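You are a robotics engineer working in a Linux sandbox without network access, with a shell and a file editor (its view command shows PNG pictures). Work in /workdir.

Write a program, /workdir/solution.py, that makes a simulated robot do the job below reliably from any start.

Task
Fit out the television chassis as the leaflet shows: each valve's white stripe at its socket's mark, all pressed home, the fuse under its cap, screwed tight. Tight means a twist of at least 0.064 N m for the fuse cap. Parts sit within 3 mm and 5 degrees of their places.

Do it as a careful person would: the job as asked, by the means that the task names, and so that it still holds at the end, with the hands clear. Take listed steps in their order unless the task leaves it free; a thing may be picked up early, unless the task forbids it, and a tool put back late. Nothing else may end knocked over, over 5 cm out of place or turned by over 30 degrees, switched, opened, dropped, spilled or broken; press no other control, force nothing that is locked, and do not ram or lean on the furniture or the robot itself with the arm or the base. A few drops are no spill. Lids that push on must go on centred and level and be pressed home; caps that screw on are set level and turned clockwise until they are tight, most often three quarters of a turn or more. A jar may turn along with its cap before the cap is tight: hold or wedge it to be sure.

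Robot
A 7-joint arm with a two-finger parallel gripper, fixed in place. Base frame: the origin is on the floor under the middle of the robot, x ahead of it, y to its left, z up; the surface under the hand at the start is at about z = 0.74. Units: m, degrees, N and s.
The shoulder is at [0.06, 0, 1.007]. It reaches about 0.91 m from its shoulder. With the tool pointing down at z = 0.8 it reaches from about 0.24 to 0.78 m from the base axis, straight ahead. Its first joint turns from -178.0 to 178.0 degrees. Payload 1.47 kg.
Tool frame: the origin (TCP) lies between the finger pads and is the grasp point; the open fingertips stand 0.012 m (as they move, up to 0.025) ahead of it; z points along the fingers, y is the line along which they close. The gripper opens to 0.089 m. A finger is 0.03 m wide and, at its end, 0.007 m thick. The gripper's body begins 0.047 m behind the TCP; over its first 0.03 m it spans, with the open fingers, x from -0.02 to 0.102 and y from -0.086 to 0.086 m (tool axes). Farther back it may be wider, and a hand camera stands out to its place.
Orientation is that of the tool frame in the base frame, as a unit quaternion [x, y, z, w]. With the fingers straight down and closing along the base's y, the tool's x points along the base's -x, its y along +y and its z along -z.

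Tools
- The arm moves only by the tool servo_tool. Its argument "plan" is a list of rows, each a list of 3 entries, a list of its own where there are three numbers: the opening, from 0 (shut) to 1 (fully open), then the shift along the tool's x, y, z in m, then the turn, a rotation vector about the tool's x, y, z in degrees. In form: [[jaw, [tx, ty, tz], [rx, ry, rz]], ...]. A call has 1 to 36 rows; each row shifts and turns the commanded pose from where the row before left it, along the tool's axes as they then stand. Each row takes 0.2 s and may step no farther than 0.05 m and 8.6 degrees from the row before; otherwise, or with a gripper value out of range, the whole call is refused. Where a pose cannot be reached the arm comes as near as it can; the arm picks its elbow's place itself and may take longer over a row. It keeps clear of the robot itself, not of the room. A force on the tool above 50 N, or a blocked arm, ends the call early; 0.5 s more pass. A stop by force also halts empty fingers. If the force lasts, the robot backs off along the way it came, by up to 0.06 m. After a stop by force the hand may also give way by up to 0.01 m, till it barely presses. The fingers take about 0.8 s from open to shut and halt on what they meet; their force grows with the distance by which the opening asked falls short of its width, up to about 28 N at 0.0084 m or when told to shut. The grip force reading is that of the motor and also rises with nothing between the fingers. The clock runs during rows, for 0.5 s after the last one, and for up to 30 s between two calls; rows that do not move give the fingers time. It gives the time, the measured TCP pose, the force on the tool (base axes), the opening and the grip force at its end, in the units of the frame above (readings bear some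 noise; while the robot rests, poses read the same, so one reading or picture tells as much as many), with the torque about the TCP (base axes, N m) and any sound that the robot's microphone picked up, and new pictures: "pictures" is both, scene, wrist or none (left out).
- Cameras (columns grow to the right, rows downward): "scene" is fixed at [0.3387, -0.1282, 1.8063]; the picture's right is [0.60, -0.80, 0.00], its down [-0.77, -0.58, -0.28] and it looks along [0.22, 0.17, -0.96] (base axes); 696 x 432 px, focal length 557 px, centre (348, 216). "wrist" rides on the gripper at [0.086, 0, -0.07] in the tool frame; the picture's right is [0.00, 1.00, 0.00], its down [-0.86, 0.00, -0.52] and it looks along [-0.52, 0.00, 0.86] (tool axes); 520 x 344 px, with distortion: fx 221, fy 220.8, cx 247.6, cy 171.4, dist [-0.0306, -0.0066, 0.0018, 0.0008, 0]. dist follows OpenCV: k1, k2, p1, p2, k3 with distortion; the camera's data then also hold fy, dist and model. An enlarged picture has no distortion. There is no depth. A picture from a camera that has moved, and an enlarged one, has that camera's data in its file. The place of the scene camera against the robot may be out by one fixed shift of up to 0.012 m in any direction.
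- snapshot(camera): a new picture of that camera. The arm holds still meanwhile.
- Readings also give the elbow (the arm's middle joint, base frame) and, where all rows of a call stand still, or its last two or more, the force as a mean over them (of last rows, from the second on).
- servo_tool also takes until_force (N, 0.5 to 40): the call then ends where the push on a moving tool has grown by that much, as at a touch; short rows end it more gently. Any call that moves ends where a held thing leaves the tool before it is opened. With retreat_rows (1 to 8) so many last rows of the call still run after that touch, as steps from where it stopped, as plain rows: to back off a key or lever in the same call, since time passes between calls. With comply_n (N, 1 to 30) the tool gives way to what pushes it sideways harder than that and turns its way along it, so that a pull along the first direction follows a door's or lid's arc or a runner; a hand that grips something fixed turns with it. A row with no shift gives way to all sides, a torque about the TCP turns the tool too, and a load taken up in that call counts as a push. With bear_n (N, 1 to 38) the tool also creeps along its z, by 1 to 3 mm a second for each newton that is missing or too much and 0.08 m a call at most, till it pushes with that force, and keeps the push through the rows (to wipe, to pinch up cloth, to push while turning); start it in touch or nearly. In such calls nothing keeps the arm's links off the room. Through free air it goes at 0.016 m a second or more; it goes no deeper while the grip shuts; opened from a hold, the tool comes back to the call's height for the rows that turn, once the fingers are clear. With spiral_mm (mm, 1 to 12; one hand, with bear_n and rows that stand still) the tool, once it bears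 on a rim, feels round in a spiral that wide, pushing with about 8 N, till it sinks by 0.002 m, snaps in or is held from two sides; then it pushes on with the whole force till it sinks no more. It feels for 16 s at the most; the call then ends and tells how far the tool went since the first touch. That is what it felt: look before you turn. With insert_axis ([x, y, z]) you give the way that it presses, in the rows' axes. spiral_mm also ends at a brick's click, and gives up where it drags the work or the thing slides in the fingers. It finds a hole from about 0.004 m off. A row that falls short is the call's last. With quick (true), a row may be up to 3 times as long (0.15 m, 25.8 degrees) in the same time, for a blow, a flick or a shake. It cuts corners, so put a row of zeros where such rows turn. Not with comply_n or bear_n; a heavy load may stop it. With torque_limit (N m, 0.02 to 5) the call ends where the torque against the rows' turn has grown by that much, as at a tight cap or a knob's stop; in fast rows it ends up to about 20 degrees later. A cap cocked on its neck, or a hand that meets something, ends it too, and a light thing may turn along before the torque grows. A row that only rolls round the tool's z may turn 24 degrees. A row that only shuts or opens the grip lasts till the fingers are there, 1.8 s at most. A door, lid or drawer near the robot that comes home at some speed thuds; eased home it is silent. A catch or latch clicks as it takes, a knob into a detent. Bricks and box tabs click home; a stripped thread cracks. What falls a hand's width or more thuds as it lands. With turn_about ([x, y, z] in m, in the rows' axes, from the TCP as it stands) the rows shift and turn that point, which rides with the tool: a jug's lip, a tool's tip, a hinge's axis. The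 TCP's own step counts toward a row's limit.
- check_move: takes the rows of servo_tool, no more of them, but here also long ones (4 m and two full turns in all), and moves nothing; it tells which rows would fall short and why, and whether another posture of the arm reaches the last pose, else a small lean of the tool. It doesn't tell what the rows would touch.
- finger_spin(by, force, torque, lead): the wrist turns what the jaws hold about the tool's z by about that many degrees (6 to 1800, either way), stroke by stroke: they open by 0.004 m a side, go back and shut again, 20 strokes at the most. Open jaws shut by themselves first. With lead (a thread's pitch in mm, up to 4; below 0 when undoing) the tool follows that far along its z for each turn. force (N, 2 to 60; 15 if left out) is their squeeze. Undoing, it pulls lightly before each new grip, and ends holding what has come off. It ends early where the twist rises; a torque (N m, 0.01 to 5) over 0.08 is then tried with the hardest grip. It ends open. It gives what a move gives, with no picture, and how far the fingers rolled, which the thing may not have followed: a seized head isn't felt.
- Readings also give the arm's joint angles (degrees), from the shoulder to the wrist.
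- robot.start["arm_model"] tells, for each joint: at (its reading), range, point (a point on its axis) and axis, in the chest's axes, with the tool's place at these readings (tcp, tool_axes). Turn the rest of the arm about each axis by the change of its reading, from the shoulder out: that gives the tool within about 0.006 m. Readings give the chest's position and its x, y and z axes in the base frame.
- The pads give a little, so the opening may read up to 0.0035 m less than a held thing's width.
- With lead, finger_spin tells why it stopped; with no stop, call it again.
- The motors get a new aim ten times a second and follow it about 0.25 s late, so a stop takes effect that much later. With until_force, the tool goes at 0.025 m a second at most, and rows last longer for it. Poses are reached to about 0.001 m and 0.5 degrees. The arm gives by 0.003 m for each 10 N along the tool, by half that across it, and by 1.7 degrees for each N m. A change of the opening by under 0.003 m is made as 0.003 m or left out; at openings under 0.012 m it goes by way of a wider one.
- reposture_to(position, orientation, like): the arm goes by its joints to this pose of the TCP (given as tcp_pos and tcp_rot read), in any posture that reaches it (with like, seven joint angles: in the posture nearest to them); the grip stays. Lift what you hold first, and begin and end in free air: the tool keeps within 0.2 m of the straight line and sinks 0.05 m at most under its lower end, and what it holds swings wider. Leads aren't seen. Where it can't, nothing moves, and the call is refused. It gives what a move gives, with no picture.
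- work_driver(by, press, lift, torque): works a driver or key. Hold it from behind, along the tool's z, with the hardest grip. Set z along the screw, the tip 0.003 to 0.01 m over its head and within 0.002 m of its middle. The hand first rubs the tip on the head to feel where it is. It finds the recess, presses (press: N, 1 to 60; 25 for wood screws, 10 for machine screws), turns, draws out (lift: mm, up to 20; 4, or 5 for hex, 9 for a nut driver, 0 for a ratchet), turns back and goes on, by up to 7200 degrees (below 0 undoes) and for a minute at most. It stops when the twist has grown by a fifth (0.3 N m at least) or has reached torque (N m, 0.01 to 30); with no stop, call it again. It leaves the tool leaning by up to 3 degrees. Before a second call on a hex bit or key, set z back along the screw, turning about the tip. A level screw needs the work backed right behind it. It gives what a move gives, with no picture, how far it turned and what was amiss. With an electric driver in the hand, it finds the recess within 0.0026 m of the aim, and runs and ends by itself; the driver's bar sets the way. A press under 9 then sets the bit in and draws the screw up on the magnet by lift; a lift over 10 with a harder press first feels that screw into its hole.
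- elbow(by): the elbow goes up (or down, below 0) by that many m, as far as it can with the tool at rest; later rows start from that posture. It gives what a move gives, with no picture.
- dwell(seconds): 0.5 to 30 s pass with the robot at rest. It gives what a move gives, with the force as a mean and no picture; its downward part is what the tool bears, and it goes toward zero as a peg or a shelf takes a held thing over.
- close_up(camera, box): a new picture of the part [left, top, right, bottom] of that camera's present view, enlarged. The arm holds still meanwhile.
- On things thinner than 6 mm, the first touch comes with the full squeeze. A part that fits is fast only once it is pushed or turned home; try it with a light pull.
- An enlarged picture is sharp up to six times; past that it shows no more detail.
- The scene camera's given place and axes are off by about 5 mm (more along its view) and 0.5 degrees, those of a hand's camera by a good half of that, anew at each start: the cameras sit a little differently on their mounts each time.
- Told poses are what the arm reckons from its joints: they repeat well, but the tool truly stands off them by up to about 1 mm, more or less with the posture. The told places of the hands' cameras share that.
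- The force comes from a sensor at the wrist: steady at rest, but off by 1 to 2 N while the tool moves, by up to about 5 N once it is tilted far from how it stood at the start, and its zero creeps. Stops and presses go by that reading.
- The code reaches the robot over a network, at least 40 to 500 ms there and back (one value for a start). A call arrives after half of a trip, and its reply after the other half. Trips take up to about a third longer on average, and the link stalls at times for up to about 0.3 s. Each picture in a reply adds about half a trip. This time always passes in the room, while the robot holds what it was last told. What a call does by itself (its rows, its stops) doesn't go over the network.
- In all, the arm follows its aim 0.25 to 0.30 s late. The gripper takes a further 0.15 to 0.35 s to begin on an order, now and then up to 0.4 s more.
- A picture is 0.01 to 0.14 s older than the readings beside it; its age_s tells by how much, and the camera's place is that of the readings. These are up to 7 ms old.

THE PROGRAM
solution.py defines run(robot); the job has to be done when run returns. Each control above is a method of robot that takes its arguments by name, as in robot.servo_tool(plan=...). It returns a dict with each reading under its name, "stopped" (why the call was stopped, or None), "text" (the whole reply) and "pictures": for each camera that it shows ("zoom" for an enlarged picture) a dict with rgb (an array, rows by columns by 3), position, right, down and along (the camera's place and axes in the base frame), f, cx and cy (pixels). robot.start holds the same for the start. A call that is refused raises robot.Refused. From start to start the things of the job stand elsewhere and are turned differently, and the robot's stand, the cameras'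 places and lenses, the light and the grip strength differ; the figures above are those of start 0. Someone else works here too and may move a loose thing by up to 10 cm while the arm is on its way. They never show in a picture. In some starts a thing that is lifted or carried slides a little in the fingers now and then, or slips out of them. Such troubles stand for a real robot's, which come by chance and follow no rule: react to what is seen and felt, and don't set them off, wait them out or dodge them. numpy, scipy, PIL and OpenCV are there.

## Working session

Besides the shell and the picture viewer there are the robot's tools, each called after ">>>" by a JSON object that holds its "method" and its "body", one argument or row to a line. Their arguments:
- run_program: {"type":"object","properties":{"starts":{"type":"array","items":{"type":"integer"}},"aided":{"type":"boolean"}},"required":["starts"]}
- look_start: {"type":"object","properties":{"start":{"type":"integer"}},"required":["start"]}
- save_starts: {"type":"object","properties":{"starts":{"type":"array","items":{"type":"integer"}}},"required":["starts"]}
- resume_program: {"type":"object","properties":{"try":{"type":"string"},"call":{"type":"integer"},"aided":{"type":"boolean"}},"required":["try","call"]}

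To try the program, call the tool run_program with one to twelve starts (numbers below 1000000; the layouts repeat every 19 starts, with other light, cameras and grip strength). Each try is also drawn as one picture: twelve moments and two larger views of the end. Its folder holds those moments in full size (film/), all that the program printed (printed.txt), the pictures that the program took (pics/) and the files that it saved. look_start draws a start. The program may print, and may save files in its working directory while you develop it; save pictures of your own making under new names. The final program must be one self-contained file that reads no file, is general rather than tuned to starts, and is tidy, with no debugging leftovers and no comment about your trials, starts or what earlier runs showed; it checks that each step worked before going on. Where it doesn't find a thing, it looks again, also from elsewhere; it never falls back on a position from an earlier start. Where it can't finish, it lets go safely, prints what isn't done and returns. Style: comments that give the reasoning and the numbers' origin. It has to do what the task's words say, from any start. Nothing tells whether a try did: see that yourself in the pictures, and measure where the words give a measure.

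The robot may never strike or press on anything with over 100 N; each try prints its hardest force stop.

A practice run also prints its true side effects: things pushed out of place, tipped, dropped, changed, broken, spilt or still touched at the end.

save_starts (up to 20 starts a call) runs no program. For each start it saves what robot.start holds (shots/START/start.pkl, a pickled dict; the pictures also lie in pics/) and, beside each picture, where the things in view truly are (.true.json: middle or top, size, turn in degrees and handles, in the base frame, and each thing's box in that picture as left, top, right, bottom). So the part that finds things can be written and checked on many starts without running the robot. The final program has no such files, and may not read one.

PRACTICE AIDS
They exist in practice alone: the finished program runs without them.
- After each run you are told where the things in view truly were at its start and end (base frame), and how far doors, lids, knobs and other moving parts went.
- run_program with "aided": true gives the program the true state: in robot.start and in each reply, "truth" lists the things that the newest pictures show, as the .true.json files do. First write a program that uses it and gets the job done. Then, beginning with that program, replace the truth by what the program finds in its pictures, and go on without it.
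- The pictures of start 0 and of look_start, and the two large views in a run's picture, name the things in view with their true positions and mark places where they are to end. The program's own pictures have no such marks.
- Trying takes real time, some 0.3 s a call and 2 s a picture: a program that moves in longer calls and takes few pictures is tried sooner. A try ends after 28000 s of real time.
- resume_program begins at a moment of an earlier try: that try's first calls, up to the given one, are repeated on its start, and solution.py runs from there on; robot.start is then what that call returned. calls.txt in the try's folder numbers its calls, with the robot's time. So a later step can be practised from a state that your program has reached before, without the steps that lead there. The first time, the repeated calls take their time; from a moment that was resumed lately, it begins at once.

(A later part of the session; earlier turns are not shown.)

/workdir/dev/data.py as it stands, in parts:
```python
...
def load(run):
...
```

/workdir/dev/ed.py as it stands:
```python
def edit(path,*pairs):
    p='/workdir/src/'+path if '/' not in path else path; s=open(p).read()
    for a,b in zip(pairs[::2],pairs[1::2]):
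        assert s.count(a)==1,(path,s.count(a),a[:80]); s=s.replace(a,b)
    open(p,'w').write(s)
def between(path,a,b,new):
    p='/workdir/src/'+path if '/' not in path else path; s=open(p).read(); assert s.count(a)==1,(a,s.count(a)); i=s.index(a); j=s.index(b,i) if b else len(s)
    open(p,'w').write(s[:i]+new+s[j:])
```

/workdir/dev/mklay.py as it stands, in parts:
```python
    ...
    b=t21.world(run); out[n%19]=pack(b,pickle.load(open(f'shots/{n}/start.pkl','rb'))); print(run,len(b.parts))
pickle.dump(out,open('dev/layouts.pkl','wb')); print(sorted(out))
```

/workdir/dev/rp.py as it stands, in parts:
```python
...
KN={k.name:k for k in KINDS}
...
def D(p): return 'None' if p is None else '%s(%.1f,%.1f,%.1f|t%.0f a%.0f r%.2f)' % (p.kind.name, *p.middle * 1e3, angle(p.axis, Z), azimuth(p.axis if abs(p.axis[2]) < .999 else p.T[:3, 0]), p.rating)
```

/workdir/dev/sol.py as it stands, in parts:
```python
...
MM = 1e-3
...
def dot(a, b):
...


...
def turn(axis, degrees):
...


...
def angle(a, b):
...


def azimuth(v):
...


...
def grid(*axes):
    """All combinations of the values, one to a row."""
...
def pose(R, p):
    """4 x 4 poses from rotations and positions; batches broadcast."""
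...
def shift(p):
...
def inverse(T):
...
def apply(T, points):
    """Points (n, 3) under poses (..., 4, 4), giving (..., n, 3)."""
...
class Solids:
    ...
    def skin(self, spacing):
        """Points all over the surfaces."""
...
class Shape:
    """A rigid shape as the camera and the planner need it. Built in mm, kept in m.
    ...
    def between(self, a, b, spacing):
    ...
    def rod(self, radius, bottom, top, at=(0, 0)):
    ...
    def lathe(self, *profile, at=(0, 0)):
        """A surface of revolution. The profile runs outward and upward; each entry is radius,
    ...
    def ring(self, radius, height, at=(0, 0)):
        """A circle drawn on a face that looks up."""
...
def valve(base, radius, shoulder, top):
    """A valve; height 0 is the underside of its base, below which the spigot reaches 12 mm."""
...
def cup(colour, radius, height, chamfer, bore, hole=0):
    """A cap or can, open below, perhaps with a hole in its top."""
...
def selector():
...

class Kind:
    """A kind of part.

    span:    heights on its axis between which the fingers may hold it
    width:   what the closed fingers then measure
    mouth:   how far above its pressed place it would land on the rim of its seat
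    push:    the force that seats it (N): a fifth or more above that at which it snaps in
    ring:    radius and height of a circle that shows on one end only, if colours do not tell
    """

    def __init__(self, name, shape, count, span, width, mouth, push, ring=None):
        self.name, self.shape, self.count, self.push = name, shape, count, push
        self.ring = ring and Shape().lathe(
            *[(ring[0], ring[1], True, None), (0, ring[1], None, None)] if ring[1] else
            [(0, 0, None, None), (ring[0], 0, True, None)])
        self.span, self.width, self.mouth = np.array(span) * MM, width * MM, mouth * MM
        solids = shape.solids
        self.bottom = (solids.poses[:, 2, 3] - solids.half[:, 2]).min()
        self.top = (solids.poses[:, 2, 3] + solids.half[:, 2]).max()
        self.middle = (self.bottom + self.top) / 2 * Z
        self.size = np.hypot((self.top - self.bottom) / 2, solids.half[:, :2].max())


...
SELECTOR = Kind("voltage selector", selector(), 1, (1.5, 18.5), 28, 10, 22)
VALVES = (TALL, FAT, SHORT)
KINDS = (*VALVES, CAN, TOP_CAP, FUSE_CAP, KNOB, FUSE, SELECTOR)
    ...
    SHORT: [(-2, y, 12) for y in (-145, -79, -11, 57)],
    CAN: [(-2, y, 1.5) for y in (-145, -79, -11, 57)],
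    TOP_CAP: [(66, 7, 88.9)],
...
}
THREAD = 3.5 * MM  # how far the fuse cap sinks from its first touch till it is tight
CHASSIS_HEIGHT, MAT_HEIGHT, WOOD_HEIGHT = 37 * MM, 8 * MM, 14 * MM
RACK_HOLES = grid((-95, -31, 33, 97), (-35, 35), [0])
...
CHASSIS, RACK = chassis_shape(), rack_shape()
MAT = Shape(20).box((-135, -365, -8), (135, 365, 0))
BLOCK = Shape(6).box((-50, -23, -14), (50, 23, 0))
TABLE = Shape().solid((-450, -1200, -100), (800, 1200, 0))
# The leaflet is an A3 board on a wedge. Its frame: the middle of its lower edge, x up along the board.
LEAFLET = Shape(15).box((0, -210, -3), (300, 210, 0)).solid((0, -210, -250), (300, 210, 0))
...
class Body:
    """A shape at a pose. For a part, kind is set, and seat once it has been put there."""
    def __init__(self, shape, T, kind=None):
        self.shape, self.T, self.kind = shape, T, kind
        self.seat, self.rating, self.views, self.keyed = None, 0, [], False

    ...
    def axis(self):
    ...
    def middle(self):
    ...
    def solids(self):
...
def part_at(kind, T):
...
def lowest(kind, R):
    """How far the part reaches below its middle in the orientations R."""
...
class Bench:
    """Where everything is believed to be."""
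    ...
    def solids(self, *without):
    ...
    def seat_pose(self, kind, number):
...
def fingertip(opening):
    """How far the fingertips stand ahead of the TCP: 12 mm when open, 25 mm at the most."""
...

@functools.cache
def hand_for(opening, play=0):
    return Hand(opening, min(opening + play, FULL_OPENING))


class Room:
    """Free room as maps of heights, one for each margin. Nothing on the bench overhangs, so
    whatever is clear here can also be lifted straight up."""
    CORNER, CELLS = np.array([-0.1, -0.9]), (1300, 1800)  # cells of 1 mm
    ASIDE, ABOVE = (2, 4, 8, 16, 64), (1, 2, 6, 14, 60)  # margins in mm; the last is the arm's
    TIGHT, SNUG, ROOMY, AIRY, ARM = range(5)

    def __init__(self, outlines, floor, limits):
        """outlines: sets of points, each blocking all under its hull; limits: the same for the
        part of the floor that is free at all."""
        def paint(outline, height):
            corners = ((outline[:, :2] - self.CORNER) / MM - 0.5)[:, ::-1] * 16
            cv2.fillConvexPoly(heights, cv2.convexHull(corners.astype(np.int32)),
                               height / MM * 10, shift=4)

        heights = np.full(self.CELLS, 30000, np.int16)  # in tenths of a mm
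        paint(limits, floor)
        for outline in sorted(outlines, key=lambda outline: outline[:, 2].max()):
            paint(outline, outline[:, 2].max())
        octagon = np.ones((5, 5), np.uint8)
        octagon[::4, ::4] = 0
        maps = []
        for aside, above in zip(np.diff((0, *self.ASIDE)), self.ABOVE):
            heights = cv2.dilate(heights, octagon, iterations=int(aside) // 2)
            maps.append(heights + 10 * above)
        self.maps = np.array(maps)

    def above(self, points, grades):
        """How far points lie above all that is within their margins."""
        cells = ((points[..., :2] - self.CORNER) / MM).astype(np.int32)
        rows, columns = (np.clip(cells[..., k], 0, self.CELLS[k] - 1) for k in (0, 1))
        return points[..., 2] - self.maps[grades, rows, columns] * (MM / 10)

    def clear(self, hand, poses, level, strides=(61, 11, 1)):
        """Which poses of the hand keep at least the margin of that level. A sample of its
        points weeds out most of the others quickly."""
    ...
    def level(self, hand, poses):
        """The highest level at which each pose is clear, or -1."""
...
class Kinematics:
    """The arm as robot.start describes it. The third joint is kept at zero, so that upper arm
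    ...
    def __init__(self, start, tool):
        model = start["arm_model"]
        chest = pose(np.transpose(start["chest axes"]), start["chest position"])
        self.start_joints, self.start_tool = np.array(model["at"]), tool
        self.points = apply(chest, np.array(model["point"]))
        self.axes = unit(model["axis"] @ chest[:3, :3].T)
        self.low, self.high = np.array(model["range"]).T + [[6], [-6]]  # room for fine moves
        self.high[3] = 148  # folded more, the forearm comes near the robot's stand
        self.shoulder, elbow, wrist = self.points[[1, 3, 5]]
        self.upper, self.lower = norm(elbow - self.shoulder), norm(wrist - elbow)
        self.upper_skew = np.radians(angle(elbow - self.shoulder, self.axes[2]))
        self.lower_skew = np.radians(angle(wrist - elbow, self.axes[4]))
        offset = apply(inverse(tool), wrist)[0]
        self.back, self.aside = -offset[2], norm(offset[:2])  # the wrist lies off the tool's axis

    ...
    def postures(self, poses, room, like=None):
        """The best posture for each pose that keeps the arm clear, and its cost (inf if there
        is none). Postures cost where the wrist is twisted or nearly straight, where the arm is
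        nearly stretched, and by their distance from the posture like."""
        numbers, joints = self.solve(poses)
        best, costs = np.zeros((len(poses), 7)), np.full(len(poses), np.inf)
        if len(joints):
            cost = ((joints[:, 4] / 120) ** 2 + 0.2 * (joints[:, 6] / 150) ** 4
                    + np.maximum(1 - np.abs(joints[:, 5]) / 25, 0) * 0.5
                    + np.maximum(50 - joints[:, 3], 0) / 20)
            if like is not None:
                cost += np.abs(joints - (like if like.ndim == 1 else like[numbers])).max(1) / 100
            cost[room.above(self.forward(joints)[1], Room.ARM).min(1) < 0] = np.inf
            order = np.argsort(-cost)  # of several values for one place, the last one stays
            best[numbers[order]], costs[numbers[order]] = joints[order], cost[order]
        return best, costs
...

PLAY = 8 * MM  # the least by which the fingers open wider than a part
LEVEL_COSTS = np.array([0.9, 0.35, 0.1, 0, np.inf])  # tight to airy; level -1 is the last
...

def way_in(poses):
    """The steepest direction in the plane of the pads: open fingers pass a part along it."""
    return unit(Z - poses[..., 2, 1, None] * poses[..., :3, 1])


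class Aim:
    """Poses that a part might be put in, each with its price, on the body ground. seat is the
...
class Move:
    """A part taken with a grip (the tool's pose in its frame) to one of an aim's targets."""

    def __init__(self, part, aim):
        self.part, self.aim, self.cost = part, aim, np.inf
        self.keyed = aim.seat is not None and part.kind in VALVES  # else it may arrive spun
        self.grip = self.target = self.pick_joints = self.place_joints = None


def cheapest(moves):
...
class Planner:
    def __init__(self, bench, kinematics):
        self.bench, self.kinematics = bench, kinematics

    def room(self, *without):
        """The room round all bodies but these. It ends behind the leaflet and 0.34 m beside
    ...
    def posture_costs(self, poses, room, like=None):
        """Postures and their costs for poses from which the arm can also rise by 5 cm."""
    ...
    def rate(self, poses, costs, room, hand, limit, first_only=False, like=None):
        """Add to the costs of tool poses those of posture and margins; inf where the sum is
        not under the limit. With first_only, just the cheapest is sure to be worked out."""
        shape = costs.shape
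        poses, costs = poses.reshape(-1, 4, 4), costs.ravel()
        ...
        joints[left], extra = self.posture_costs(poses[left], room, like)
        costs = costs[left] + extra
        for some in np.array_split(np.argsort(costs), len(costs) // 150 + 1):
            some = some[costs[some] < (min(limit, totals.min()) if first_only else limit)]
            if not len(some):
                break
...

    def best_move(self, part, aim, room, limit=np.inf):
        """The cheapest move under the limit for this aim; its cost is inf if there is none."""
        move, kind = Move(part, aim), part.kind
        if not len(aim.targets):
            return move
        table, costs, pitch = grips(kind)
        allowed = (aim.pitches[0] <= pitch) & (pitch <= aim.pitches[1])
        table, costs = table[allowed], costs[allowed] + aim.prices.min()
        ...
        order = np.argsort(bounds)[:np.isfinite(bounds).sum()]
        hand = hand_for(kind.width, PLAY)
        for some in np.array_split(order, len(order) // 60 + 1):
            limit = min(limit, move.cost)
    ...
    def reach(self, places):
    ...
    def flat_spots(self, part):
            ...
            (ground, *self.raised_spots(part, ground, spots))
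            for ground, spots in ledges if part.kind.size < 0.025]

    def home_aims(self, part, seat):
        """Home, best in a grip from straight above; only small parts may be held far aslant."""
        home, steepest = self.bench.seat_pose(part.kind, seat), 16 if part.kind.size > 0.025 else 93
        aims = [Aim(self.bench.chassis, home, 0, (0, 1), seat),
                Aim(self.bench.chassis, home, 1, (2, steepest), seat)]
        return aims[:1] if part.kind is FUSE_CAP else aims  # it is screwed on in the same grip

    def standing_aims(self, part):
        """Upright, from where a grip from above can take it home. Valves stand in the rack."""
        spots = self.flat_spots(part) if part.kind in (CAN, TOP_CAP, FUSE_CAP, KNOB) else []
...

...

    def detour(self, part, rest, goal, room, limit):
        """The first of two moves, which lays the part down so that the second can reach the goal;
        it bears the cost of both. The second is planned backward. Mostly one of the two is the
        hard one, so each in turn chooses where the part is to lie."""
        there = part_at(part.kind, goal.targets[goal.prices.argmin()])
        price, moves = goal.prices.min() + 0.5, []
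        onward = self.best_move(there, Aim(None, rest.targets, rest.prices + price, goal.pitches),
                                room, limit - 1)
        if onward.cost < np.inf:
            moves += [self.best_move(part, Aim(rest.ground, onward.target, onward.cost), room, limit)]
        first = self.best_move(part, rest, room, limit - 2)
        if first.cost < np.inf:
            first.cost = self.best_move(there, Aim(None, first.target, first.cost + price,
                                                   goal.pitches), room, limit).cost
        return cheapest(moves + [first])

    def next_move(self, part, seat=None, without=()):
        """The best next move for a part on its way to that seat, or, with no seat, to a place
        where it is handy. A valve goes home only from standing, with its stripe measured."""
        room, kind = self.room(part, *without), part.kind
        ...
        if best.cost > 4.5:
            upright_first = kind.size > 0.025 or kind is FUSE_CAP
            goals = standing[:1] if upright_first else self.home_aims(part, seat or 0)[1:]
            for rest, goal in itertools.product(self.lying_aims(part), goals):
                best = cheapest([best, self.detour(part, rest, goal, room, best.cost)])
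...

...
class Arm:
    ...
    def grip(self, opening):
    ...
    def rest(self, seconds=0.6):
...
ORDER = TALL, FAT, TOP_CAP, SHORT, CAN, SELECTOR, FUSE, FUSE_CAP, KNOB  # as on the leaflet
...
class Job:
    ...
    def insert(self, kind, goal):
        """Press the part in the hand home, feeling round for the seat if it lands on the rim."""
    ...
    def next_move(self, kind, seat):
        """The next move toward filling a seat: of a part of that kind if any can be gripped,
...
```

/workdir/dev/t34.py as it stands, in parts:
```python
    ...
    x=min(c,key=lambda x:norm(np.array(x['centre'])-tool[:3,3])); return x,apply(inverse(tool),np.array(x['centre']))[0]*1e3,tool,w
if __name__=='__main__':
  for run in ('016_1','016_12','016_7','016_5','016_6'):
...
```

```bash
cd /workdir; cp -r src src_v1; python3 - <<'E'
import sys; sys.path.insert(0,'dev')
from ed import *
between('20_model.py','class Kind:','VALVES = (TALL','''class Clamp:
    """A way for the pads to close on a part: across its axis, between two heights where it has
    that width, or, with no width given, on its ends, which lie at those heights.

    The pads close along the y of frame and touch the part at the points contacts of that frame.
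    """

    def __init__(self, low, high, width=None, lines=(0,)):
        self.endwise, self.width = width is None, (width or high - low) * MM
        self.frame = pose(turn(X, 90), (low + high) / 2 * MM * Z) if self.endwise else np.eye(4)
        self.contacts = grid(lines, [0], np.arange(*((-6, 12) if self.endwise else (low, high)))) * MM


class Kind:
    """A kind of part.

    clamps:  ways to hold it; all but the first serve only to fetch it from awkward places
    mouth:   how far above its pressed place it would land on the rim of its seat
    snaps:   whether it is a push fit, which is heard to snap in at 14 to 20 N
    loose:   how far above its pressed place it stands by itself
    ring:    radius and height of a circle that shows on one end only, if colours do not tell
    """

    def __init__(self, name, shape, count, clamps, mouth, snaps=True, loose=0.0, ring=None):
        self.name, self.shape, self.count, self.clamps = name, shape, count, clamps
        self.mouth, self.snaps, self.loose = mouth * MM, snaps, loose * MM
        self.ring = ring and Shape().lathe(
            *[(ring[0], ring[1], True, None), (0, ring[1], None, None)] if ring[1] else
            [(0, 0, None, None), (ring[0], 0, True, None)])
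        solids, self.width = shape.solids, clamps[0].width
        self.bottom = (solids.poses[:, 2, 3] - solids.half[:, 2]).min()
        self.top = (solids.poses[:, 2, 3] + solids.half[:, 2]).max()
        self.middle = (self.bottom + self.top) / 2 * Z
        self.size = np.hypot((self.top - self.bottom) / 2, solids.half[:, :2].max())
        self.small = self.size < 0.025


# Sizes are measured in close-ups, heights of seats by touch.
SPIGOT = Clamp(-12, -1, 8)
TALL = Kind("tall valve", valve("brown", 14.5, 68, 77), 2, [Clamp(2, 68, 29), SPIGOT], 12)
SHORT = Kind("short valve", valve("black", 13.5, 46, 55), 4, [Clamp(2, 46, 28.5), SPIGOT], 12)
FAT = Kind("fat valve", valve("red", 19, 68, 77.5).rod(4, 77, 86).lathe(
    (4, 78, None, "white"), (4, 85, False, "white"), (3.2, 86, True, "white"),
    (0, 86, None, None)), 1, [Clamp(28, 68, 38), SPIGOT], 12)
CAN = Kind("screening can", cup("metal", 18.7, 73, 1.6, 18, hole=7.8), 4,
           [Clamp(2, 71, 38), Clamp(0, 73)], 11.5, ring=(7.8, 73))
TOP_CAP = Kind("top cap", cup("white", 9, 16, 1.2, 5.2), 1, [Clamp(0, 15, 18)], 9.3,
               loose=1.5, ring=(5.2, 0))
FUSE_CAP = Kind("fuse cap", cup("red", 10.9, 22, 0.7, 8.2), 1, [Clamp(0, 21, 22)], 8,
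                snaps=False, loose=3.5, ring=(8.2, 0))
KNOB = Kind("knob", Shape(3).lathe(
    (0, 0, None, None), (3.5, 0, True, "cream"), (15, 0, True, "cream"),
    (15, 16, False, "cream"), (14.2, 17, True, "cream"), (7, 19.5, True, "gold"),
    (0, 19.5, None, None)).rod(15, 0, 17).rod(10, 17, 19), 2, [Clamp(0, 16, 30)], 14,
    loose=1.5, ring=(7, 19.5))
FUSE = Kind("fuse", Shape(2).lathe(
    (0, 0, None, "white"), (3.15, 0, True, None), (3.15, 6, None, "white"), (3.15, 26, None, None),
    (3.15, 32, True, "white"), (0, 32, None, None)).rod(3.15, 0, 32), 1, [Clamp(0, 32, 6.3)], 22,
    snaps=False)
SELECTOR = Kind("voltage selector", selector(), 1, [Clamp(1.5, 19, 28, lines=(-4, 0, 4))], 9.7,
                loose=5)
''')
edit('20_model.py','CAN: [(-2, y, 1.5) for','CAN: [(-2, y, 0.5) for',
 'THREAD = 3.5 * MM  # how far the fuse cap sinks from its first touch till it is tight\n','',
 "# The leaflet is an A3 board on a wedge. Its frame: the middle of its lower edge, x up along the board.",
 "# The leaflet is an A3 board on a wedge. Its frame: the middle of its lower edge, x up the board.",
 'self.seat, self.rating, self.views, self.keyed = None, 0, [], False','self.seat, self.rating, self.keyed = None, 0, False')
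edit('50_space.py','        self.high[3] = 148  # folded more, the forearm comes near the robot\'s stand\n',
 '        self.high[3], self.low[5] = 164, -62  # beyond these the hand comes near the arm itself\n',
 '''nearly stretched, and by their distance from the posture like."""''','''nearly stretched or folded, and by their distance from the posture like."""''',
 '+ np.maximum(50 - joints[:, 3], 0) / 20)','+ np.maximum(np.abs(joints[:, 3] - 100) - 50, 0) / 20)')
between('60_plan.py','@functools.cache\ndef grips','def way_in','''@functools.cache
def grips(kind, clamp):
    """Tool poses in a part's frame whose pads close in that way, with their costs and the angle
    between tool and axis. A grip costs by how little of the part lies well inside the pads."""
    step, pitch_step = (2.5 * MM, 7.5) if np.ptp(clamp.contacts[:, 2]) < 0.035 else (5 * MM, 15)
    tip, heights = fingertip(clamp.width), clamp.contacts[:, 2]
    pitch, x, z = grid([0] if clamp.endwise else np.arange(-180, 180, pitch_step),
                       np.arange(-0.02, 0.021, 2.5 * MM),
                       np.arange(heights.min() - 0.02, heights.max() + 0.02, step)).T
    poses = pose(turn(Y, pitch + 180), np.c_[x, 0 * x, z]) @ shift(-tip * Z)
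    across, _, along = np.moveaxis(apply(inverse(poses), clamp.contacts), -1, 0)
    depth = np.minimum(16 * MM - np.abs(across), np.minimum(tip - along, along - tip + 0.032))
    holds = np.clip((depth / MM - 1.5) / 5, 0, 1) / len(np.unique(clamp.contacts[:, 0]))
    held = holds.sum(1) + 1e-9
    lever = np.abs(holds @ heights / held - apply(inverse(clamp.frame), kind.middle)[0, 2])
    costs = 6 / np.minimum(held, 24) + 12 * lever + 20 * np.abs(dot(holds, across)) / held
    poses, costs = clamp.frame @ poses[held > 3], costs[held > 3]
    # The rest of the part must keep clear of the pads, the links and the palm.
    across, aside, along = np.moveaxis(apply(inverse(poses), kind.shape.solids.skin(5 * MM)), -1, 0)
    wider = (np.abs(aside) > clamp.width / 2 + MM) & (np.abs(across) < 17 * MM)
    limits = np.where(wider, tip + MM, np.where(np.abs(across) < 0.02, tip - 0.048, -0.042))
    fits = (along > limits).all(1)
    return poses[fits], costs[fits], angle(poses[fits, :3, 2], -Z).round(1)


def spins(kind, R=np.eye(3)):
    """Turns about a part's axis that leave its shape alike; the first makes its y level.
    For a lying part they roll the tool, which matters more, so their steps are finer."""
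    if kind is SELECTOR:
        return pose(turn(Z, np.array([0.0, 180])), np.zeros(3))
    first = azimuth(R[2]) if abs(R[2, 2]) < 0.999 else 0
    return pose(turn(Z, first + np.arange(0, 360, 15 if abs(R[2, 2]) > 0.5 else 5)), np.zeros(3))


def slant_cost(poses):
    """The tool should point down and close level; it may not point up or roll beyond 46 degrees.
    Tilted past 60, the wrist lies low among the things and the force reads less well."""
    tilt, roll = angle(poses[..., :3, 2], -Z), np.abs(angle(poses[..., :3, 1], Z) - 90)
    cost = (tilt / 85) ** 2 + (np.maximum(tilt - 60, 0) / 25) ** 2 + (roll / 30) ** 2
    return np.where((tilt < 93) & (roll < 46), cost, np.inf)


''')
edit('60_plan.py','''    def __init__(self, part, aim):
        self.part, self.aim, self.cost = part, aim, np.inf
''','''    def __init__(self, part, aim, width=None):
        self.part, self.aim, self.width, self.cost = part, aim, width, np.inf
''','''        self.bench, self.kinematics = bench, kinematics
''','''        self.bench, self.kinematics = bench, kinematics
        self.spent = []  # tool poses that have led nowhere; those like them cost more
''',
'''        costs = costs[left] + extra
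        for some in''','''        costs = costs[left] + extra
        for spent in self.spent:
            costs += 1.5 * (np.abs((poses[left] - spent) * [1, 1, 1, 8]).max((1, 2)) < 0.2)
        for some in''',
'''    def best_move(self, part, aim, room, limit=np.inf):
        """The cheapest move under the limit for this aim; its cost is inf if there is none."""
        move, kind = Move(part, aim), part.kind
        if not len(aim.targets):
            return move
        table, costs, pitch = grips(kind)
''','''    def best_move(self, part, aim, room, limit=np.inf, clamp=None):
        """The cheapest move under the limit for this aim; its cost is inf if there is none."""
        kind, clamp = part.kind, clamp or part.kind.clamps[0]
        move = Move(part, aim, clamp.width)
        table, costs, pitch = grips(kind, clamp)
''',
'hand = hand_for(kind.width, PLAY)\n        for some in np.array_split(order','hand = hand_for(clamp.width, PLAY)\n        for some in np.array_split(order',
'for ground, spots in ledges if part.kind.size < 0.025]','for ground, spots in ledges if part.kind.small]')
between('60_plan.py','    def home_aims','    def standing_aims','''    def home_aims(self, part, seat):
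        """Home, best in a grip from straight above. Small parts may be held far aslant; they
        are then only set in loosely, since the fingers would meet the seat, and pressed later."""
        kind, chassis, home = part.kind, self.bench.chassis, self.bench.seat_pose(part.kind, seat)
        aims = [Aim(chassis, home, 0, (0, 1), seat), Aim(chassis, home, 0.7, (2, STEEP), seat),
                Aim(chassis, shift(kind.loose * Z) @ home, 1.2, (STEEP, 93), seat)]
        return aims[:1 if kind is FUSE_CAP else 2 + kind.small]  # screwing needs a straight grip

''')
between('60_plan.py','    def detour','    def next_move','''    def detour(self, part, rest, goal, room, limit):
        """The first of two moves, which lays the part down so that the second can reach the goal;
        it bears the cost of both. The second is planned backward. Mostly one of the two is the
        hard one, so each in turn chooses where the part is to lie."""
        there = part_at(part.kind, goal.targets[goal.prices.argmin()])
        price, best = goal.prices.min() + 0.5, Move(part, rest)
        onward = self.best_move(there, Aim(None, rest.targets, rest.prices + price, goal.pitches),
                                room, limit - 1)
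        for clamp in part.kind.clamps if onward.cost < np.inf else ():
            best = cheapest([best, self.best_move(part, Aim(rest.ground, onward.target, onward.cost),
                                                  room, min(limit, best.cost), clamp)])
            first = self.best_move(part, rest, room, min(limit, best.cost) - onward.cost + 1, clamp)
            if first.cost < np.inf:
                first.cost = self.best_move(there, Aim(None, first.target, first.cost + price,
                                                       goal.pitches), room, limit).cost
            best = cheapest([best, first])
        return best

''')
edit('60_plan.py','''            upright_first = kind.size > 0.025 or kind is FUSE_CAP
            goals = standing[:1] if upright_first else self.home_aims(part, seat or 0)[1:]
''','''            goals = standing + self.home_aims(part, seat or 0)[2:]
''','PLAY = 8 * MM ','STEEP = 16  # the most by which a grip may lean that presses a part right home\nPLAY = 8 * MM ')
E
./build.sh; cat > dev/ps.py <<'E'
import sys; sys.path.insert(0,'dev')
from rp import *
L=pickle.load(open('dev/layouts.pkl','rb'))
def world(n):
    d=L[n]; b=Bench(); b.bare=d['bare']; s=d['start']
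    for k,sh in dict(chassis=CHASSIS,table=TABLE,mat=MAT,rack=RACK,block=BLOCK,leaflet=LEAFLET).items(): setattr(b,k,Body(sh,d['fix'][k].copy()))
    b.parts=[part_at(KN[k],T.copy()) for k,T in d['parts']]
    return b,Planner(b,Kinematics(s,pose(Rotation.from_quat(s['tcp_rot']).as_matrix(),s['tcp_pos'])))
def show(b,m,t,tag=''):
    p=m.part; a=p.T@m.grip; c=m.target@m.grip; G={id(b.table):'table',id(b.rack):'rack',id(b.chassis):'chassis'}
    print(' %s %-10s (%d,%d|%3d) -> %-7s %-4s t%3d (%d,%d) cost %.2f w%d pitch %3d tilt %2d/%2d roll %2d'%(tag,p.kind.name.split()[-1 if p.kind in(CAN,SELECTOR) else 0]+'cap'*(p.kind is FUSE_CAP),*p.middle[:2]*1e3,angle(p.axis,Z),G[id(m.aim.ground)],m.aim.seat,angle(m.target[:3,2],Z),*m.target[:2,3]*1e3,m.cost,m.width*1e3,angle(m.grip[:3,2],-Z),angle(a[:3,2],-Z),angle(c[:3,2],-Z),abs(90-angle(a[:3,1],Z))),m.pick_joints[3:6].astype(int),m.place_joints[3:6].astype(int),'%.0fs'%t,flush=True)
def simulate(b,P,v=0,only=None):
    moves=0
    for kind in ORDER:
        for seat in range(kind.count):
            for i in range(6):
                ps=sorted([p for p in b.parts if p.kind is kind and p.seat is None],key=lambda p:P.reach(p.middle)-p.axis[2])
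                if not ps: break
                if only and kind not in only: ps[0].T=b.seat_pose(kind,seat); ps[0].seat=seat; break
                for p in ps:
                    p.keyed=p.axis[2]>.999; t=time.time(); m=P.next_move(p,seat)
                    if m.cost<np.inf: break
                    print('  NONE',D(p),'r %.3f'%P.reach(p.middle),'%.0fs'%(time.time()-t),flush=True)
                else:
                    p.T=b.seat_pose(kind,seat); p.seat=seat; break
                if v or m.cost>4.5 or time.time()-t>8 or kind is SELECTOR or i>1: show(b,m,time.time()-t)
                moves+=1; p.T=m.target; p.seat=m.aim.seat
                if p.seat is not None: p.T=b.seat_pose(kind,seat); break
    return moves
if __name__=='__main__':
    for n in [int(a) for a in sys.argv[1:] if a.isdigit()]:
        b,P=world(n); print('layout',n,flush=True); t=time.time(); only=[k for k in KINDS if any(a==k.name.replace(' ','_') for a in sys.argv)]
        print('  moves',simulate(b,P,'v' in sys.argv,only),'%.0fs'%(time.time()-t))
E
cat > dev/pp.sh <<'E'
#!/bin/sh
export OMP_NUM_THREADS=1 OPENBLAS_NUM_THREADS=1
s=$1; shift
timeout 560 python $s 0 1 2 3 4 5 6 7 $@ > /tmp/a.txt 2>&1 &
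timeout 560 python $s 8 9 10 12 14 16 17 18 $@ > /tmp/b.txt 2>&1; wait; cat /tmp/a.txt /tmp/b.txt
E
chmod +x dev/pp.sh; python3 -c "
import sys; sys.path.insert(0,'dev')
from sol import *
import time,resource
for k in KINDS:
    for c in k.clamps: t=time.time(); print(k.name,c.width,len(grips(k,c)[0]),'%.2f'%grips(k,c)[1].min(),'%.1f'%(time.time()-t),resource.getrusage(0).ru_maxrss//1024)
"; dev/pp.sh dev/ps.py
```

```text
tall valve 0.029 2341 0.25 0.2 221
tall valve 0.008 172 1.42 0.1 229
fat valve 0.038 1362 0.30 0.0 229
fat valve 0.008 172 1.48 0.1 270
short valve 0.0285 1967 0.25 0.0 270
short valve 0.008 172 1.29 0.1 270
screening can 0.038 2394 0.25 0.1 270
screening can 0.073 141 0.36 0.0 270
top cap 0.018000000000000002 5433 0.41 0.0 270
fuse cap 0.022 6515 0.30 0.0 270
knob 0.03 5676 0.40 0.0 270
fuse 0.0063 8387 0.25 0.0 270
voltage selector 0.028 6293 0.39 0.0 270
layout 0
  fat        (668,468| 92) -> table   None t 89 (343,206) cost 5.34 w38 pitch  89 tilt 20/ 0 roll 19 [ 52 -17  48] [145   0  27] 3s
  fat        (496,380|  0) -> chassis 0    t  0 (632,85) cost 0.59 w38 pitch   0 tilt  0/ 0 roll  0 [100   0  50] [98  0 54] 0s
  top        (741,-185| 85) -> chassis 0    t  0 (632,85) cost 6.04 w18 pitch  89 tilt  6/89 roll  4 [55  6 59] [ 53 -69 118] 7s
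  can        (331,-331|  0) -> chassis 2    t  0 (564,67) cost 0.88 w38 pitch   0 tilt  0/ 0 roll  0 [137   0  34] [117   0  46] 0s
  can        (705,112| 91) -> table   None t 89 (313,296) cost 4.60 w38 pitch  89 tilt  1/ 0 roll  0 [71  0 55] [142   0  27] 4s
  can        (361,298|  0) -> chassis 3    t  0 (564,135) cost 0.88 w38 pitch   0 tilt  0/ 0 roll  0 [138   0  33] [114   0  47] 0s
  NONE voltage selector(724.5,-303.9,751.6|t89 a-3 r0.00) r 0.731 2s
  moves 27 28s
layout 1
  fat        (664,461| 87) -> table   None t 89 (312,295) cost 5.62 w38 pitch 104 tilt 17/14 roll  0 [ 50 -14  52] [150  17   6] 3s
  fat        (559,309|  0) -> chassis 0    t  0 (632,84) cost 0.59 w38 pitch   0 tilt  0/ 0 roll  0 [97  0 51] [98  0 54] 0s
  selector   (450,-121| 99) -> table   None t 89 (326,-332) cost 9.34 w28 pitch  97 tilt 18/ 7 roll 18 [150  52  13] [141  15  22] 3s
  selector   (331,-332| 89) -> chassis 0    t  0 (500,134) cost 5.60 w28 pitch  22 tilt 67/22 roll  0 [ 76 -30 106] [149 -39   8] 1s
  moves 23 16s
layout 2
  fat        (756,229| 90) -> table   None t 89 (312,285) cost 5.21 w38 pitch  89 tilt  5/ 0 roll  4 [42 -2 64] [140   0  29] 4s
  fat        (495,279|  0) -> chassis 0    t  0 (632,-15) cost 0.62 w38 pitch   0 tilt  0/ 0 roll  0 [116   0  44] [100   0  54] 0s
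  short      (573,331| 89) -> table   None t 89 (331,296) cost 5.59 w28 pitch  89 tilt 20/ 0 roll 19 [ 74 -17  68] [139   0  28] 4s
  short      (559,279|  0) -> chassis 2    t  0 (564,-33) cost 0.55 w28 pitch   0 tilt  0/ 0 roll  0 [102   0  46] [118   0  44] 0s
  can        (703,-170| 91) -> table   None t 89 (312,-280) cost 4.74 w38 pitch  89 tilt 10/ 0 roll  9 [54 -7 72] [141   0  28] 4s
  can        (361,-282|  0) -> chassis 3    t  0 (564,34) cost 0.88 w38 pitch   0 tilt  0/ 0 roll  0 [140   0  33] [118   0  46] 0s
  selector   (564,-382| 90) -> chassis 0    t  0 (500,34) cost 7.61 w28 pitch  45 tilt 45/45 roll  1 [ 91 -58  55] [ 148 -166   13] 1s
  moves 26 21s
layout 3
  fat        (747,405| 88) -> table   None t 89 (329,280) cost 6.73 w8 pitch  89 tilt 20/ 0 roll 19 [ 59 -13  41] [149   0  26] 3s
  fat        (623,380|  0) -> chassis 0    t  0 (632,85) cost 0.59 w38 pitch   0 tilt  0/ 0 roll  0 [64  0 64] [98  0 54] 0s
  top        (762,-193|180) -> table   None t 89 (387,-248) cost 11.47 w18 pitch 165 tilt 15/75 roll  0 [ 67 -14  46] [105  50  91] 19s
  top        (391,-241| 89) -> chassis 0    t  0 (632,85) cost 6.07 w18 pitch  89 tilt  0/89 roll  0 [141   0  27] [ 54 -69 118] 8s
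  short      (473,465| 83) -> rack    None t  0 (495,310) cost 4.76 w28 pitch  29 tilt 55/29 roll 19 [122 -40 -45] [62  2 93] 1s
  short      (527,435| 88) -> table   None t 89 (342,287) cost 5.71 w28 pitch  89 tilt 20/ 0 roll 19 [ 49 -12  83] [139   0  28] 5s
  short      (495,380|  0) -> chassis 3    t  0 (564,135) cost 0.55 w28 pitch   0 tilt  0/ 0 roll  0 [101   0  46] [114   0  46] 0s
  can        (361,-301|  0) -> chassis 2    t  0 (564,67) cost 0.88 w38 pitch   0 tilt  0/ 0 roll  0 [137   0  33] [117   0  46] 0s
  selector   (725,-277| 89) -> rack    None t 89 (595,393) cost 8.56 w28 pitch  82 tilt  6/ 7 roll  0 [55  4 57] [85 -1 43] 3s
  selector   (591,390| 89) -> chassis 0    t  0 (500,135) cost 5.33 w28 pitch  22 tilt 67/22 roll  0 [119  11 -59] [149 -40   8] 1s
  moves 29 50s
layout 4
  fat        (649,459| 94) -> table   None t 89 (350,296) cost 5.03 w38 pitch 104 tilt 11/14 roll  4 [53 -3 51] [140  32  27] 2s
  fat        (623,380|  0) -> chassis 0    t  0 (632,86) cost 0.59 w38 pitch   0 tilt  0/ 0 roll  0 [63  0 65] [98  0 54] 0s
  can        (704,105| 90) -> table   None t 89 (349,297) cost 4.86 w38 pitch 104 tilt 14/14 roll  4 [92 -9 32] [139  32  27] 3s
  can        (361,299|  0) -> chassis 2    t  0 (564,68) cost 0.88 w38 pitch   0 tilt  0/ 0 roll  0 [138   0  33] [117   0  46] 0s
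  can        (714,-50| 91) -> table   None t 89 (330,-282) cost 4.97 w38 pitch  90 tilt 15/ 0 roll 14 [54 11 75] [137   0  29] 3s
  can        (331,-330|  0) -> chassis 3    t  0 (564,136) cost 0.87 w38 pitch   0 tilt  0/ 0 roll  0 [138   0  32] [115   0  45] 0s
  NONE voltage selector(696.0,-303.1,751.2|t92 a-13 r0.00) r 0.704 2s
  moves 25 18s
layout 5
  fat        (687,527| 90) -> table   None t 89 (313,296) cost 6.95 w38 pitch  89 tilt 25/ 0 roll 24 [43  8 40] [134   0  30] 2s
  fat        (624,380|  0) -> chassis 0    t  0 (632,85) cost 0.59 w38 pitch   0 tilt  0/ 0 roll  0 [63  0 64] [98  0 54] 0s
  short      (544,429| 92) -> rack    None t  0 (624,380) cost 5.29 w28 pitch  59 tilt 40/59 roll 24 [ 72 -43  67] [118   8 -46] 2s
  can        (701,57| 91) -> table   None t 89 (313,296) cost 4.68 w38 pitch  89 tilt 10/ 0 roll  9 [59 -2 73] [140   0  28] 4s
  can        (361,298|  0) -> chassis 2    t  0 (564,67) cost 0.88 w38 pitch   0 tilt  0/ 0 roll  0 [138   0  33] [117   0  46] 0s
  selector   (738,-270| 96) -> table   None t 89 (326,-331) cost 9.31 w28 pitch 104 tilt  8/14 roll  1 [48  2 57] [142  36  19] 3s
  selector   (331,-331| 89) -> chassis 0    t  0 (500,135) cost 5.60 w28 pitch  22 tilt 67/22 roll  0 [ 75 -30 106] [149 -40   8] 1s
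  moves 28 23s
layout 6
  fat        (652,473| 88) -> table   None t 89 (299,316) cost 5.28 w38 pitch 104 tilt 16/14 roll  0 [53  2 45] [143 -32  28] 2s
  fat        (623,380|  0) -> chassis 0    t  0 (632,85) cost 0.59 w38 pitch   0 tilt  0/ 0 roll  0 [63  0 64] [98  0 54] 0s
  short      (520,428| 94) -> rack    None t  0 (495,310) cost 6.06 w28 pitch  75 tilt 31/75 roll 24 [ 65 -29  75] [ 48 -50 114] 3s
  can        (331,-331|  0) -> chassis 1    t  0 (564,0) cost 0.88 w38 pitch   0 tilt  0/ 0 roll  0 [137   0  33] [118   0  45] 0s
  can        (704,-8| 90) -> table   None t 89 (330,-283) cost 5.17 w38 pitch 104 tilt 14/14 roll  0 [ 92 -11  33] [145  22   8] 3s
  can        (331,-331|  0) -> chassis 2    t  0 (564,67) cost 0.88 w38 pitch   0 tilt  0/ 0 roll  0 [137   0  33] [117   0  46] 0s
  can        (331,-331|  0) -> chassis 3    t  0 (564,135) cost 0.88 w38 pitch   0 tilt  0/ 0 roll  0 [137   0  33] [114   0  47] 0s
  selector   (488,-297|103) -> table   None t 89 (326,-331) cost 8.49 w28 pitch  89 tilt 13/ 0 roll  1 [105  13  51] [137   0  28] 3s
  selector   (331,-331| 89) -> chassis 0    t  0 (500,135) cost 5.60 w28 pitch  22 tilt 67/22 roll  0 [ 75 -30 106] [149 -40   8] 1s
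  moves 29 27s
layout 7
  fat        (676,435| 91) -> table   None t 89 (343,-269) cost 6.06 w8 pitch  89 tilt  5/ 0 roll  4 [52  5 64] [148   0  26] 4s
  fat        (559,379|  0) -> chassis 0    t  0 (632,85) cost 0.59 w38 pitch   0 tilt  0/ 0 roll  0 [85  0 56] [98  0 54] 0s
  top        (745,-232| 90) -> rack    None t 89 (527,307) cost 8.71 w18 pitch 104 tilt 14/14 roll  0 [67 11 43] [ 97 -14  57] 16s
  top        (527,299| 89) -> chassis 0    t  0 (632,85) cost 5.59 w18 pitch  82 tilt  7/82 roll  0 [113  10  36] [ 58 -64 113] 6s
  can        (331,-331|  0) -> chassis 0    t  0 (565,-66) cost 0.88 w38 pitch   0 tilt  0/ 0 roll  0 [137   0  33] [117   0  46] 0s
  selector   (580,-256| 91) -> chassis 0    t  0 (500,135) cost 7.07 w28 pitch  29 tilt 61/30 roll  0 [107 -79 -57] [147 -82   5] 1s
  moves 29 41s
layout 8
  tall       (649,349| 97) -> table   None t 89 (361,285) cost 5.83 w29 pitch  89 tilt  8/ 0 roll  4 [ 67 -10  58] [137   0  28] 4s
  tall       (560,279|  0) -> chassis 1    t  0 (632,-100) cost 0.50 w29 pitch   0 tilt  0/ 0 roll  0 [102   0  48] [98  0 53] 0s
  short      (501,358| 77) -> table   None t 89 (361,296) cost 6.55 w8 pitch  89 tilt 12/ 0 roll  0 [ 90 -13  55] [141   0  28] 5s
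  short      (560,279|  0) -> chassis 1    t  0 (564,-100) cost 0.55 w28 pitch   0 tilt  0/ 0 roll  0 [102   0  46] [116   0  45] 0s
  short      (412,151| 94) -> rack    None t  0 (496,210) cost 5.32 w28 pitch  75 tilt 21/75 roll  9 [152 -60  19] [ 63 -43 112] 2s
  selector   (686,-409| 89) -> table   None t 89 (361,-276) cost 11.17 w28 pitch  59 tilt 29/30 roll  0 [ 37 -32  66] [117  20  62] 2s
  selector   (361,-281| 89) -> chassis 0    t  0 (500,35) cost 5.60 w28 pitch  15 tilt 74/14 roll  0 [ 65  29 116] [114   1  61] 1s
  moves 26 21s
layout 9
  tall       (679,481| 90) -> rack    None t  0 (545,359) cost 6.17 w29 pitch  45 tilt 50/45 roll 24 [ 42 -56  64] [ 72 -41  81] 2s
  fat        (767,481| 91) -> table   None t 89 (411,190) cost 8.20 w8 pitch  89 tilt 40/ 0 roll 39 [46  4 18] [145   0  27] 3s
  fat        (545,359|  0) -> chassis 0    t  0 (682,134) cost 0.59 w38 pitch   0 tilt  0/ 0 roll  0 [92  0 53] [80  0 61] 0s
  can        (381,-282|  0) -> chassis 3    t  0 (614,184) cost 0.87 w38 pitch   0 tilt  0/ 0 roll  0 [137   0  33] [97  0 52] 0s
  NONE voltage selector(630.7,-212.9,756.8|t90 a-71 r0.00) r 0.609 2s
  moves 24 17s
layout 10
  tall       (648,329| 90) -> rack    None t  0 (561,280) cost 5.00 w29 pitch  59 tilt 38/59 roll 24 [ 79 -48  56] [142  -1 -58] 2s
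  fat        (743,329| 92) -> table   None t 89 (351,286) cost 4.80 w38 pitch 104 tilt 15/14 roll  9 [52  3 46] [140  32  27] 2s
  fat        (561,280|  0) -> chassis 0    t  0 (634,-14) cost 0.59 w38 pitch   0 tilt  0/ 0 roll  0 [101   0  49] [99  0 54] 0s
  selector   (589,-291| 91) -> table   None t 89 (363,-276) cost 8.24 w28 pitch  90 tilt  1/ 0 roll  0 [96  0 43] [140   0  27] 2s
  selector   (363,-281| 89) -> chassis 0    t  0 (502,35) cost 5.59 w28 pitch  15 tilt 74/15 roll  0 [ 65  30 116] [113   1  61] 1s
  NONE fuse(572.0,-197.7,749.3|t90 a0 r0.00) r 0.549 1s
  moves 25 13s
layout 12
  can        (846,-294| 90) -> table   None t 89 (331,-283) cost 4.90 w73 pitch  89 tilt 35/ 0 roll  0 [47 17 26] [137   0  29] 4s
  can        (332,-331|  0) -> chassis 3    t  0 (565,135) cost 0.88 w38 pitch   0 tilt  0/ 0 roll  0 [136   0  34] [114   0  47] 0s
  selector   (461,-148| 90) -> chassis 0    t  0 (501,135) cost 6.35 w28 pitch  22 tilt 68/22 roll  0 [144  97  66] [149 -39   8] 1s
  moves 23 12s
layout 14
  fat        (851,376| 89) -> table   None t 89 (393,155) cost 9.65 w8 pitch  89 tilt 45/ 0 roll 44 [ 42 -21  14] [152   0  25] 2s
  fat        (674,328|  0) -> chassis 0    t  0 (682,34) cost 0.59 w38 pitch   0 tilt  0/ 0 roll  0 [54  0 68] [84  0 59] 0s
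  short      (560,381| 88) -> table   None t 89 (392,176) cost 6.10 w28 pitch  89 tilt 15/ 0 roll 14 [ 72 -12  66] [145   0  26] 5s
  short      (546,329|  0) -> chassis 2    t  0 (614,16) cost 0.53 w28 pitch   0 tilt  0/ 0 roll  0 [98  0 48] [106   0  49] 0s
  short      (598,408| 88) -> table   None t 89 (392,176) cost 5.08 w28 pitch  89 tilt  5/ 0 roll  4 [61 -4 63] [143   0  26] 3s
  short      (546,329|  0) -> chassis 3    t  0 (614,84) cost 0.54 w28 pitch   0 tilt  0/ 0 roll  0 [98  0 47] [104   0  49] 0s
  can        (411,-202|  0) -> chassis 3    t  0 (614,84) cost 0.88 w38 pitch   0 tilt  0/ 0 roll  0 [141   0  32] [104   0  50] 0s
  selector   (620,-247| 88) -> table   None t 89 (381,-257) cost 7.76 w28 pitch  90 tilt  1/ 0 roll  0 [90  1 49] [139   0  27] 2s
  selector   (381,-262| 89) -> chassis 0    t  0 (550,84) cost 5.57 w28 pitch  22 tilt 67/22 roll  0 [ 80  29 104] [144 -26   6] 1s
  NONE fuse(681.7,-147.3,761.9|t25 a156 r0.00) r 0.639 1s
  moves 26 23s
layout 16
  NONE voltage selector(590.6,-327.7,755.3|t91 a126 r0.00) r 0.624 2s
  moves 22 10s
layout 17
  short      (554,556| 88) -> table   None t 89 (321,310) cost 5.00 w28 pitch  89 tilt 10/ 0 roll  9 [53  4 53] [137   0  29] 3s
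  short      (496,381|  0) -> chassis 3    t  0 (565,136) cost 0.55 w28 pitch   0 tilt  0/ 0 roll  0 [100   0  46] [114   0  46] 0s
  can        (362,-390|  0) -> chassis 2    t  0 (565,68) cost 0.87 w38 pitch   0 tilt  0/ 0 roll  0 [122   0  38] [117   0  46] 0s
  NONE voltage selector(628.8,-303.6,751.2|t90 a8 r0.00) r 0.645 2s
  fusecap    (430,-285| 90) -> table   None t  0 (332,-360) cost 4.88 w22 pitch  75 tilt 15/75 roll  0 [140  36  14] [ 58 -35 117] 7s
  moves 22 24s
layout 18
  tall       (624,495| 92) -> rack    None t  0 (545,380) cost 5.13 w29 pitch  75 tilt 17/75 roll  0 [62 -7 40] [ 70 -67  90] 1s
  fat        (709,434| 87) -> table   None t 89 (413,249) cost 6.75 w38 pitch 120 tilt 35/30 roll 14 [ 56 -39  38] [126  31  54] 2s
  fat        (545,380|  0) -> chassis 0    t  0 (682,85) cost 0.59 w38 pitch   0 tilt  0/ 0 roll  0 [88  0 54] [83  0 60] 0s
  short      (564,519| 88) -> rack    None t  0 (545,310) cost 5.01 w28 pitch  75 tilt 19/75 roll 14 [49 22 63] [ 68 -60  98] 1s
  can        (756,-10| 90) -> table   None t 89 (380,220) cost 5.25 w73 pitch  89 tilt  0/ 0 roll  0 [51  0 65] [138   0  27] 5s
  can        (381,268|  0) -> chassis 3    t  0 (614,135) cost 0.88 w38 pitch   0 tilt  0/ 0 roll  0 [139   0  33] [101   0  51] 0s
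  selector   (610,-222| 91) -> chassis 0    t  0 (550,135) cost 6.12 w28 pitch  29 tilt 61/30 roll  0 [130 -24 -59] [138 -76   5] 1s
  moves 24 16s
```

```bash
cd /workdir; cat > dev/t40.py <<'E'
from ps import *
b,P=world(16); kind=KN[sys.argv[1].replace('_',' ')]
for k in ORDER[:ORDER.index(kind)]:
    for s,p in enumerate([p for p in b.parts if p.kind is k]): p.T=b.seat_pose(k,s); p.seat=s
part=[p for p in b.parts if p.kind is kind][0]; room=P.room(part)
table,costs,pitch=grips(kind,kind.clamps[0]); hand=hand_for(kind.width,PLAY)
R=turn(Y,90); lie=pose(R,[0.35,-0.3,b.table.T[2,3]+lowest(kind,R)])@shift(-kind.middle)
home=shift(kind.loose*Z)@b.seat_pose(kind,0)
for pt in np.unique(pitch[pitch<95]):
    s=np.flatnonzero(pitch==pt); lp=room.level(hand,lie@table[s]); 
    A=home@spins(kind)[:,None]@table[s]; sh=A.shape[:2]; A=A.reshape(-1,4,4)
    lh=room.level(hand,A).reshape(sh); j,c=P.posture_costs(A,room); c=c.reshape(sh); j=j.reshape(sh+(7,))
    tot=costs[s]+LEVEL_COSTS[lp]+LEVEL_COSTS[lh]+c+slant_cost(lie@table[s])+slant_cost(A).reshape(sh)
    a,k=np.unravel_index(tot.argmin(),sh)
    print(pt,'tot %.2f'%tot.min(),'grip %.2f'%costs[s][k],'levels',lp[k],lh[a,k],'posture %.2f'%c[a,k],j[a,k].astype(int),'tip',apply(table[s][k],fingertip(kind.width)*Z)[0]*1e3,'| any geom',np.min(costs[s]+np.where((lp>=0)&(lh.max(0)>=0),0,np.inf)).round(2))
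E
python3 dev/t40.py voltage_selector; python3 dev/t40.py top_cap; grep -E "fuse\(" runs/018_start10/log.txt runs/018_start33/log.txt | cut -c1-220
```

```text
0.0 tot inf grip 2.06 levels -1 -1 posture 0.37 [  11    8    0  135    0   36 -168] tip [-15.    0.  -13.5] | any geom inf
7.5 tot inf grip 2.03 levels -1 -1 posture 0.35 [  11    5    0  142   -3   25 -165] tip [-12.5   0.  -13.5] | any geom inf
15.0 tot inf grip 2.07 levels -1 -1 posture 0.54 [  10    3    0  148  -11   13 -157] tip [-10.    0.  -13.5] | any geom inf
22.5 tot 4.32 grip 1.86 levels 1 1 posture 0.97 [   7    0    0  153  -33    5 -139] tip [-10.   0.  -1.] | any geom 1.86
30.0 tot inf grip 1.92 levels -1 -1 posture inf [ 28   7   0 152  65 -15 140] tip [-7.5  0.  -8.5] | any geom inf
37.5 tot inf grip 1.62 levels -1 -1 posture 2.37 [   7    4    0  143 -139    6  -34] tip [-5.   0.  -8.5] | any geom inf
45.0 tot inf grip 1.88 levels -1 -1 posture 1.89 [  11    2    0  147 -151   16  -19] tip [-5.  0. -6.] | any geom inf
52.5 tot inf grip 2.01 levels -1 -1 posture 1.91 [  14    2    0  153 -156   29  -11] tip [-2.5  0.  -8.5] | any geom inf
60.0 tot inf grip 2.16 levels 0 -1 posture 2.21 [  17    3    0  157 -157   42   -7] tip [-2.5  0.  -6. ] | any geom inf
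67.5 tot inf grip 1.82 levels -1 -1 posture inf [  19    7    0  161 -158   57   -4] tip [-0.  0. -6.] | any geom inf
75.0 tot inf grip 2.01 levels 1 -1 posture inf [  22   13    0  163 -157   72   -1] tip [-0.   0.  -3.5] | any geom inf
82.5 tot inf grip 2.16 levels 1 -1 posture inf [  25   21    0  163 -154   87    2] tip [-0.   0.   1.5] | any geom inf
90.0 tot inf grip 2.13 levels 2 -1 posture inf [  28   30    0  162 -150  101    6] tip [-0.   0.   6.5] | any geom inf
0.0 tot inf grip 1.79 levels -1 -1 posture inf [0 0 0 0 0 0 0] tip [-12.5   0.  -20. ] | any geom inf
7.5 tot inf grip 2.28 levels -1 -1 posture inf [0 0 0 0 0 0 0] tip [-10.   0. -20.] | any geom inf
15.0 tot inf grip 2.00 levels -1 -1 posture inf [0 0 0 0 0 0 0] tip [-10.    0.   -7.5] | any geom inf
22.5 tot inf grip 1.78 levels -1 -1 posture inf [0 0 0 0 0 0 0] tip [ -7.5   0.  -10. ] | any geom inf
30.0 tot inf grip 2.25 levels -1 -1 posture inf [   2    8    0  133  -10    7 -167] tip [-7.5  0.  -7.5] | any geom inf
37.5 tot inf grip 2.02 levels -1 -1 posture 1.70 [  -4   10    0  133  -56   -3 -126] tip [ -5.   0. -10.] | any geom inf
45.0 tot inf grip 1.57 levels -1 -1 posture inf [  -1   13    0  119 -144   -1  -36] tip [ -2.5   0.  -10. ] | any geom inf
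52.5 tot inf grip 2.27 levels 0 -1 posture 2.30 [   2   11    0  125 -166    9  -11] tip [ -2.5   0.  -10. ] | any geom inf
60.0 tot inf grip 1.83 levels 0 -1 posture inf [0 0 0 0 0 0 0] tip [ -0.   0. -10.] | any geom inf
67.5 tot inf grip 2.03 levels 1 -1 posture inf [0 0 0 0 0 0 0] tip [-0.   0.  -7.5] | any geom inf
75.0 tot inf grip 2.20 levels 1 -1 posture inf [0 0 0 0 0 0 0] tip [  2.5   0.  -10. ] | any geom inf
82.5 tot 6.25 grip 1.43 levels 0 0 posture 1.26 [-11  15   0 138 132  64  18] tip [ 5.   0.  17.5] | any geom 1.43
90.0 tot inf grip 2.10 levels 2 -1 posture inf [0 0 0 0 0 0 0] tip [2.5 0.  2.5] | any geom 1.76
```

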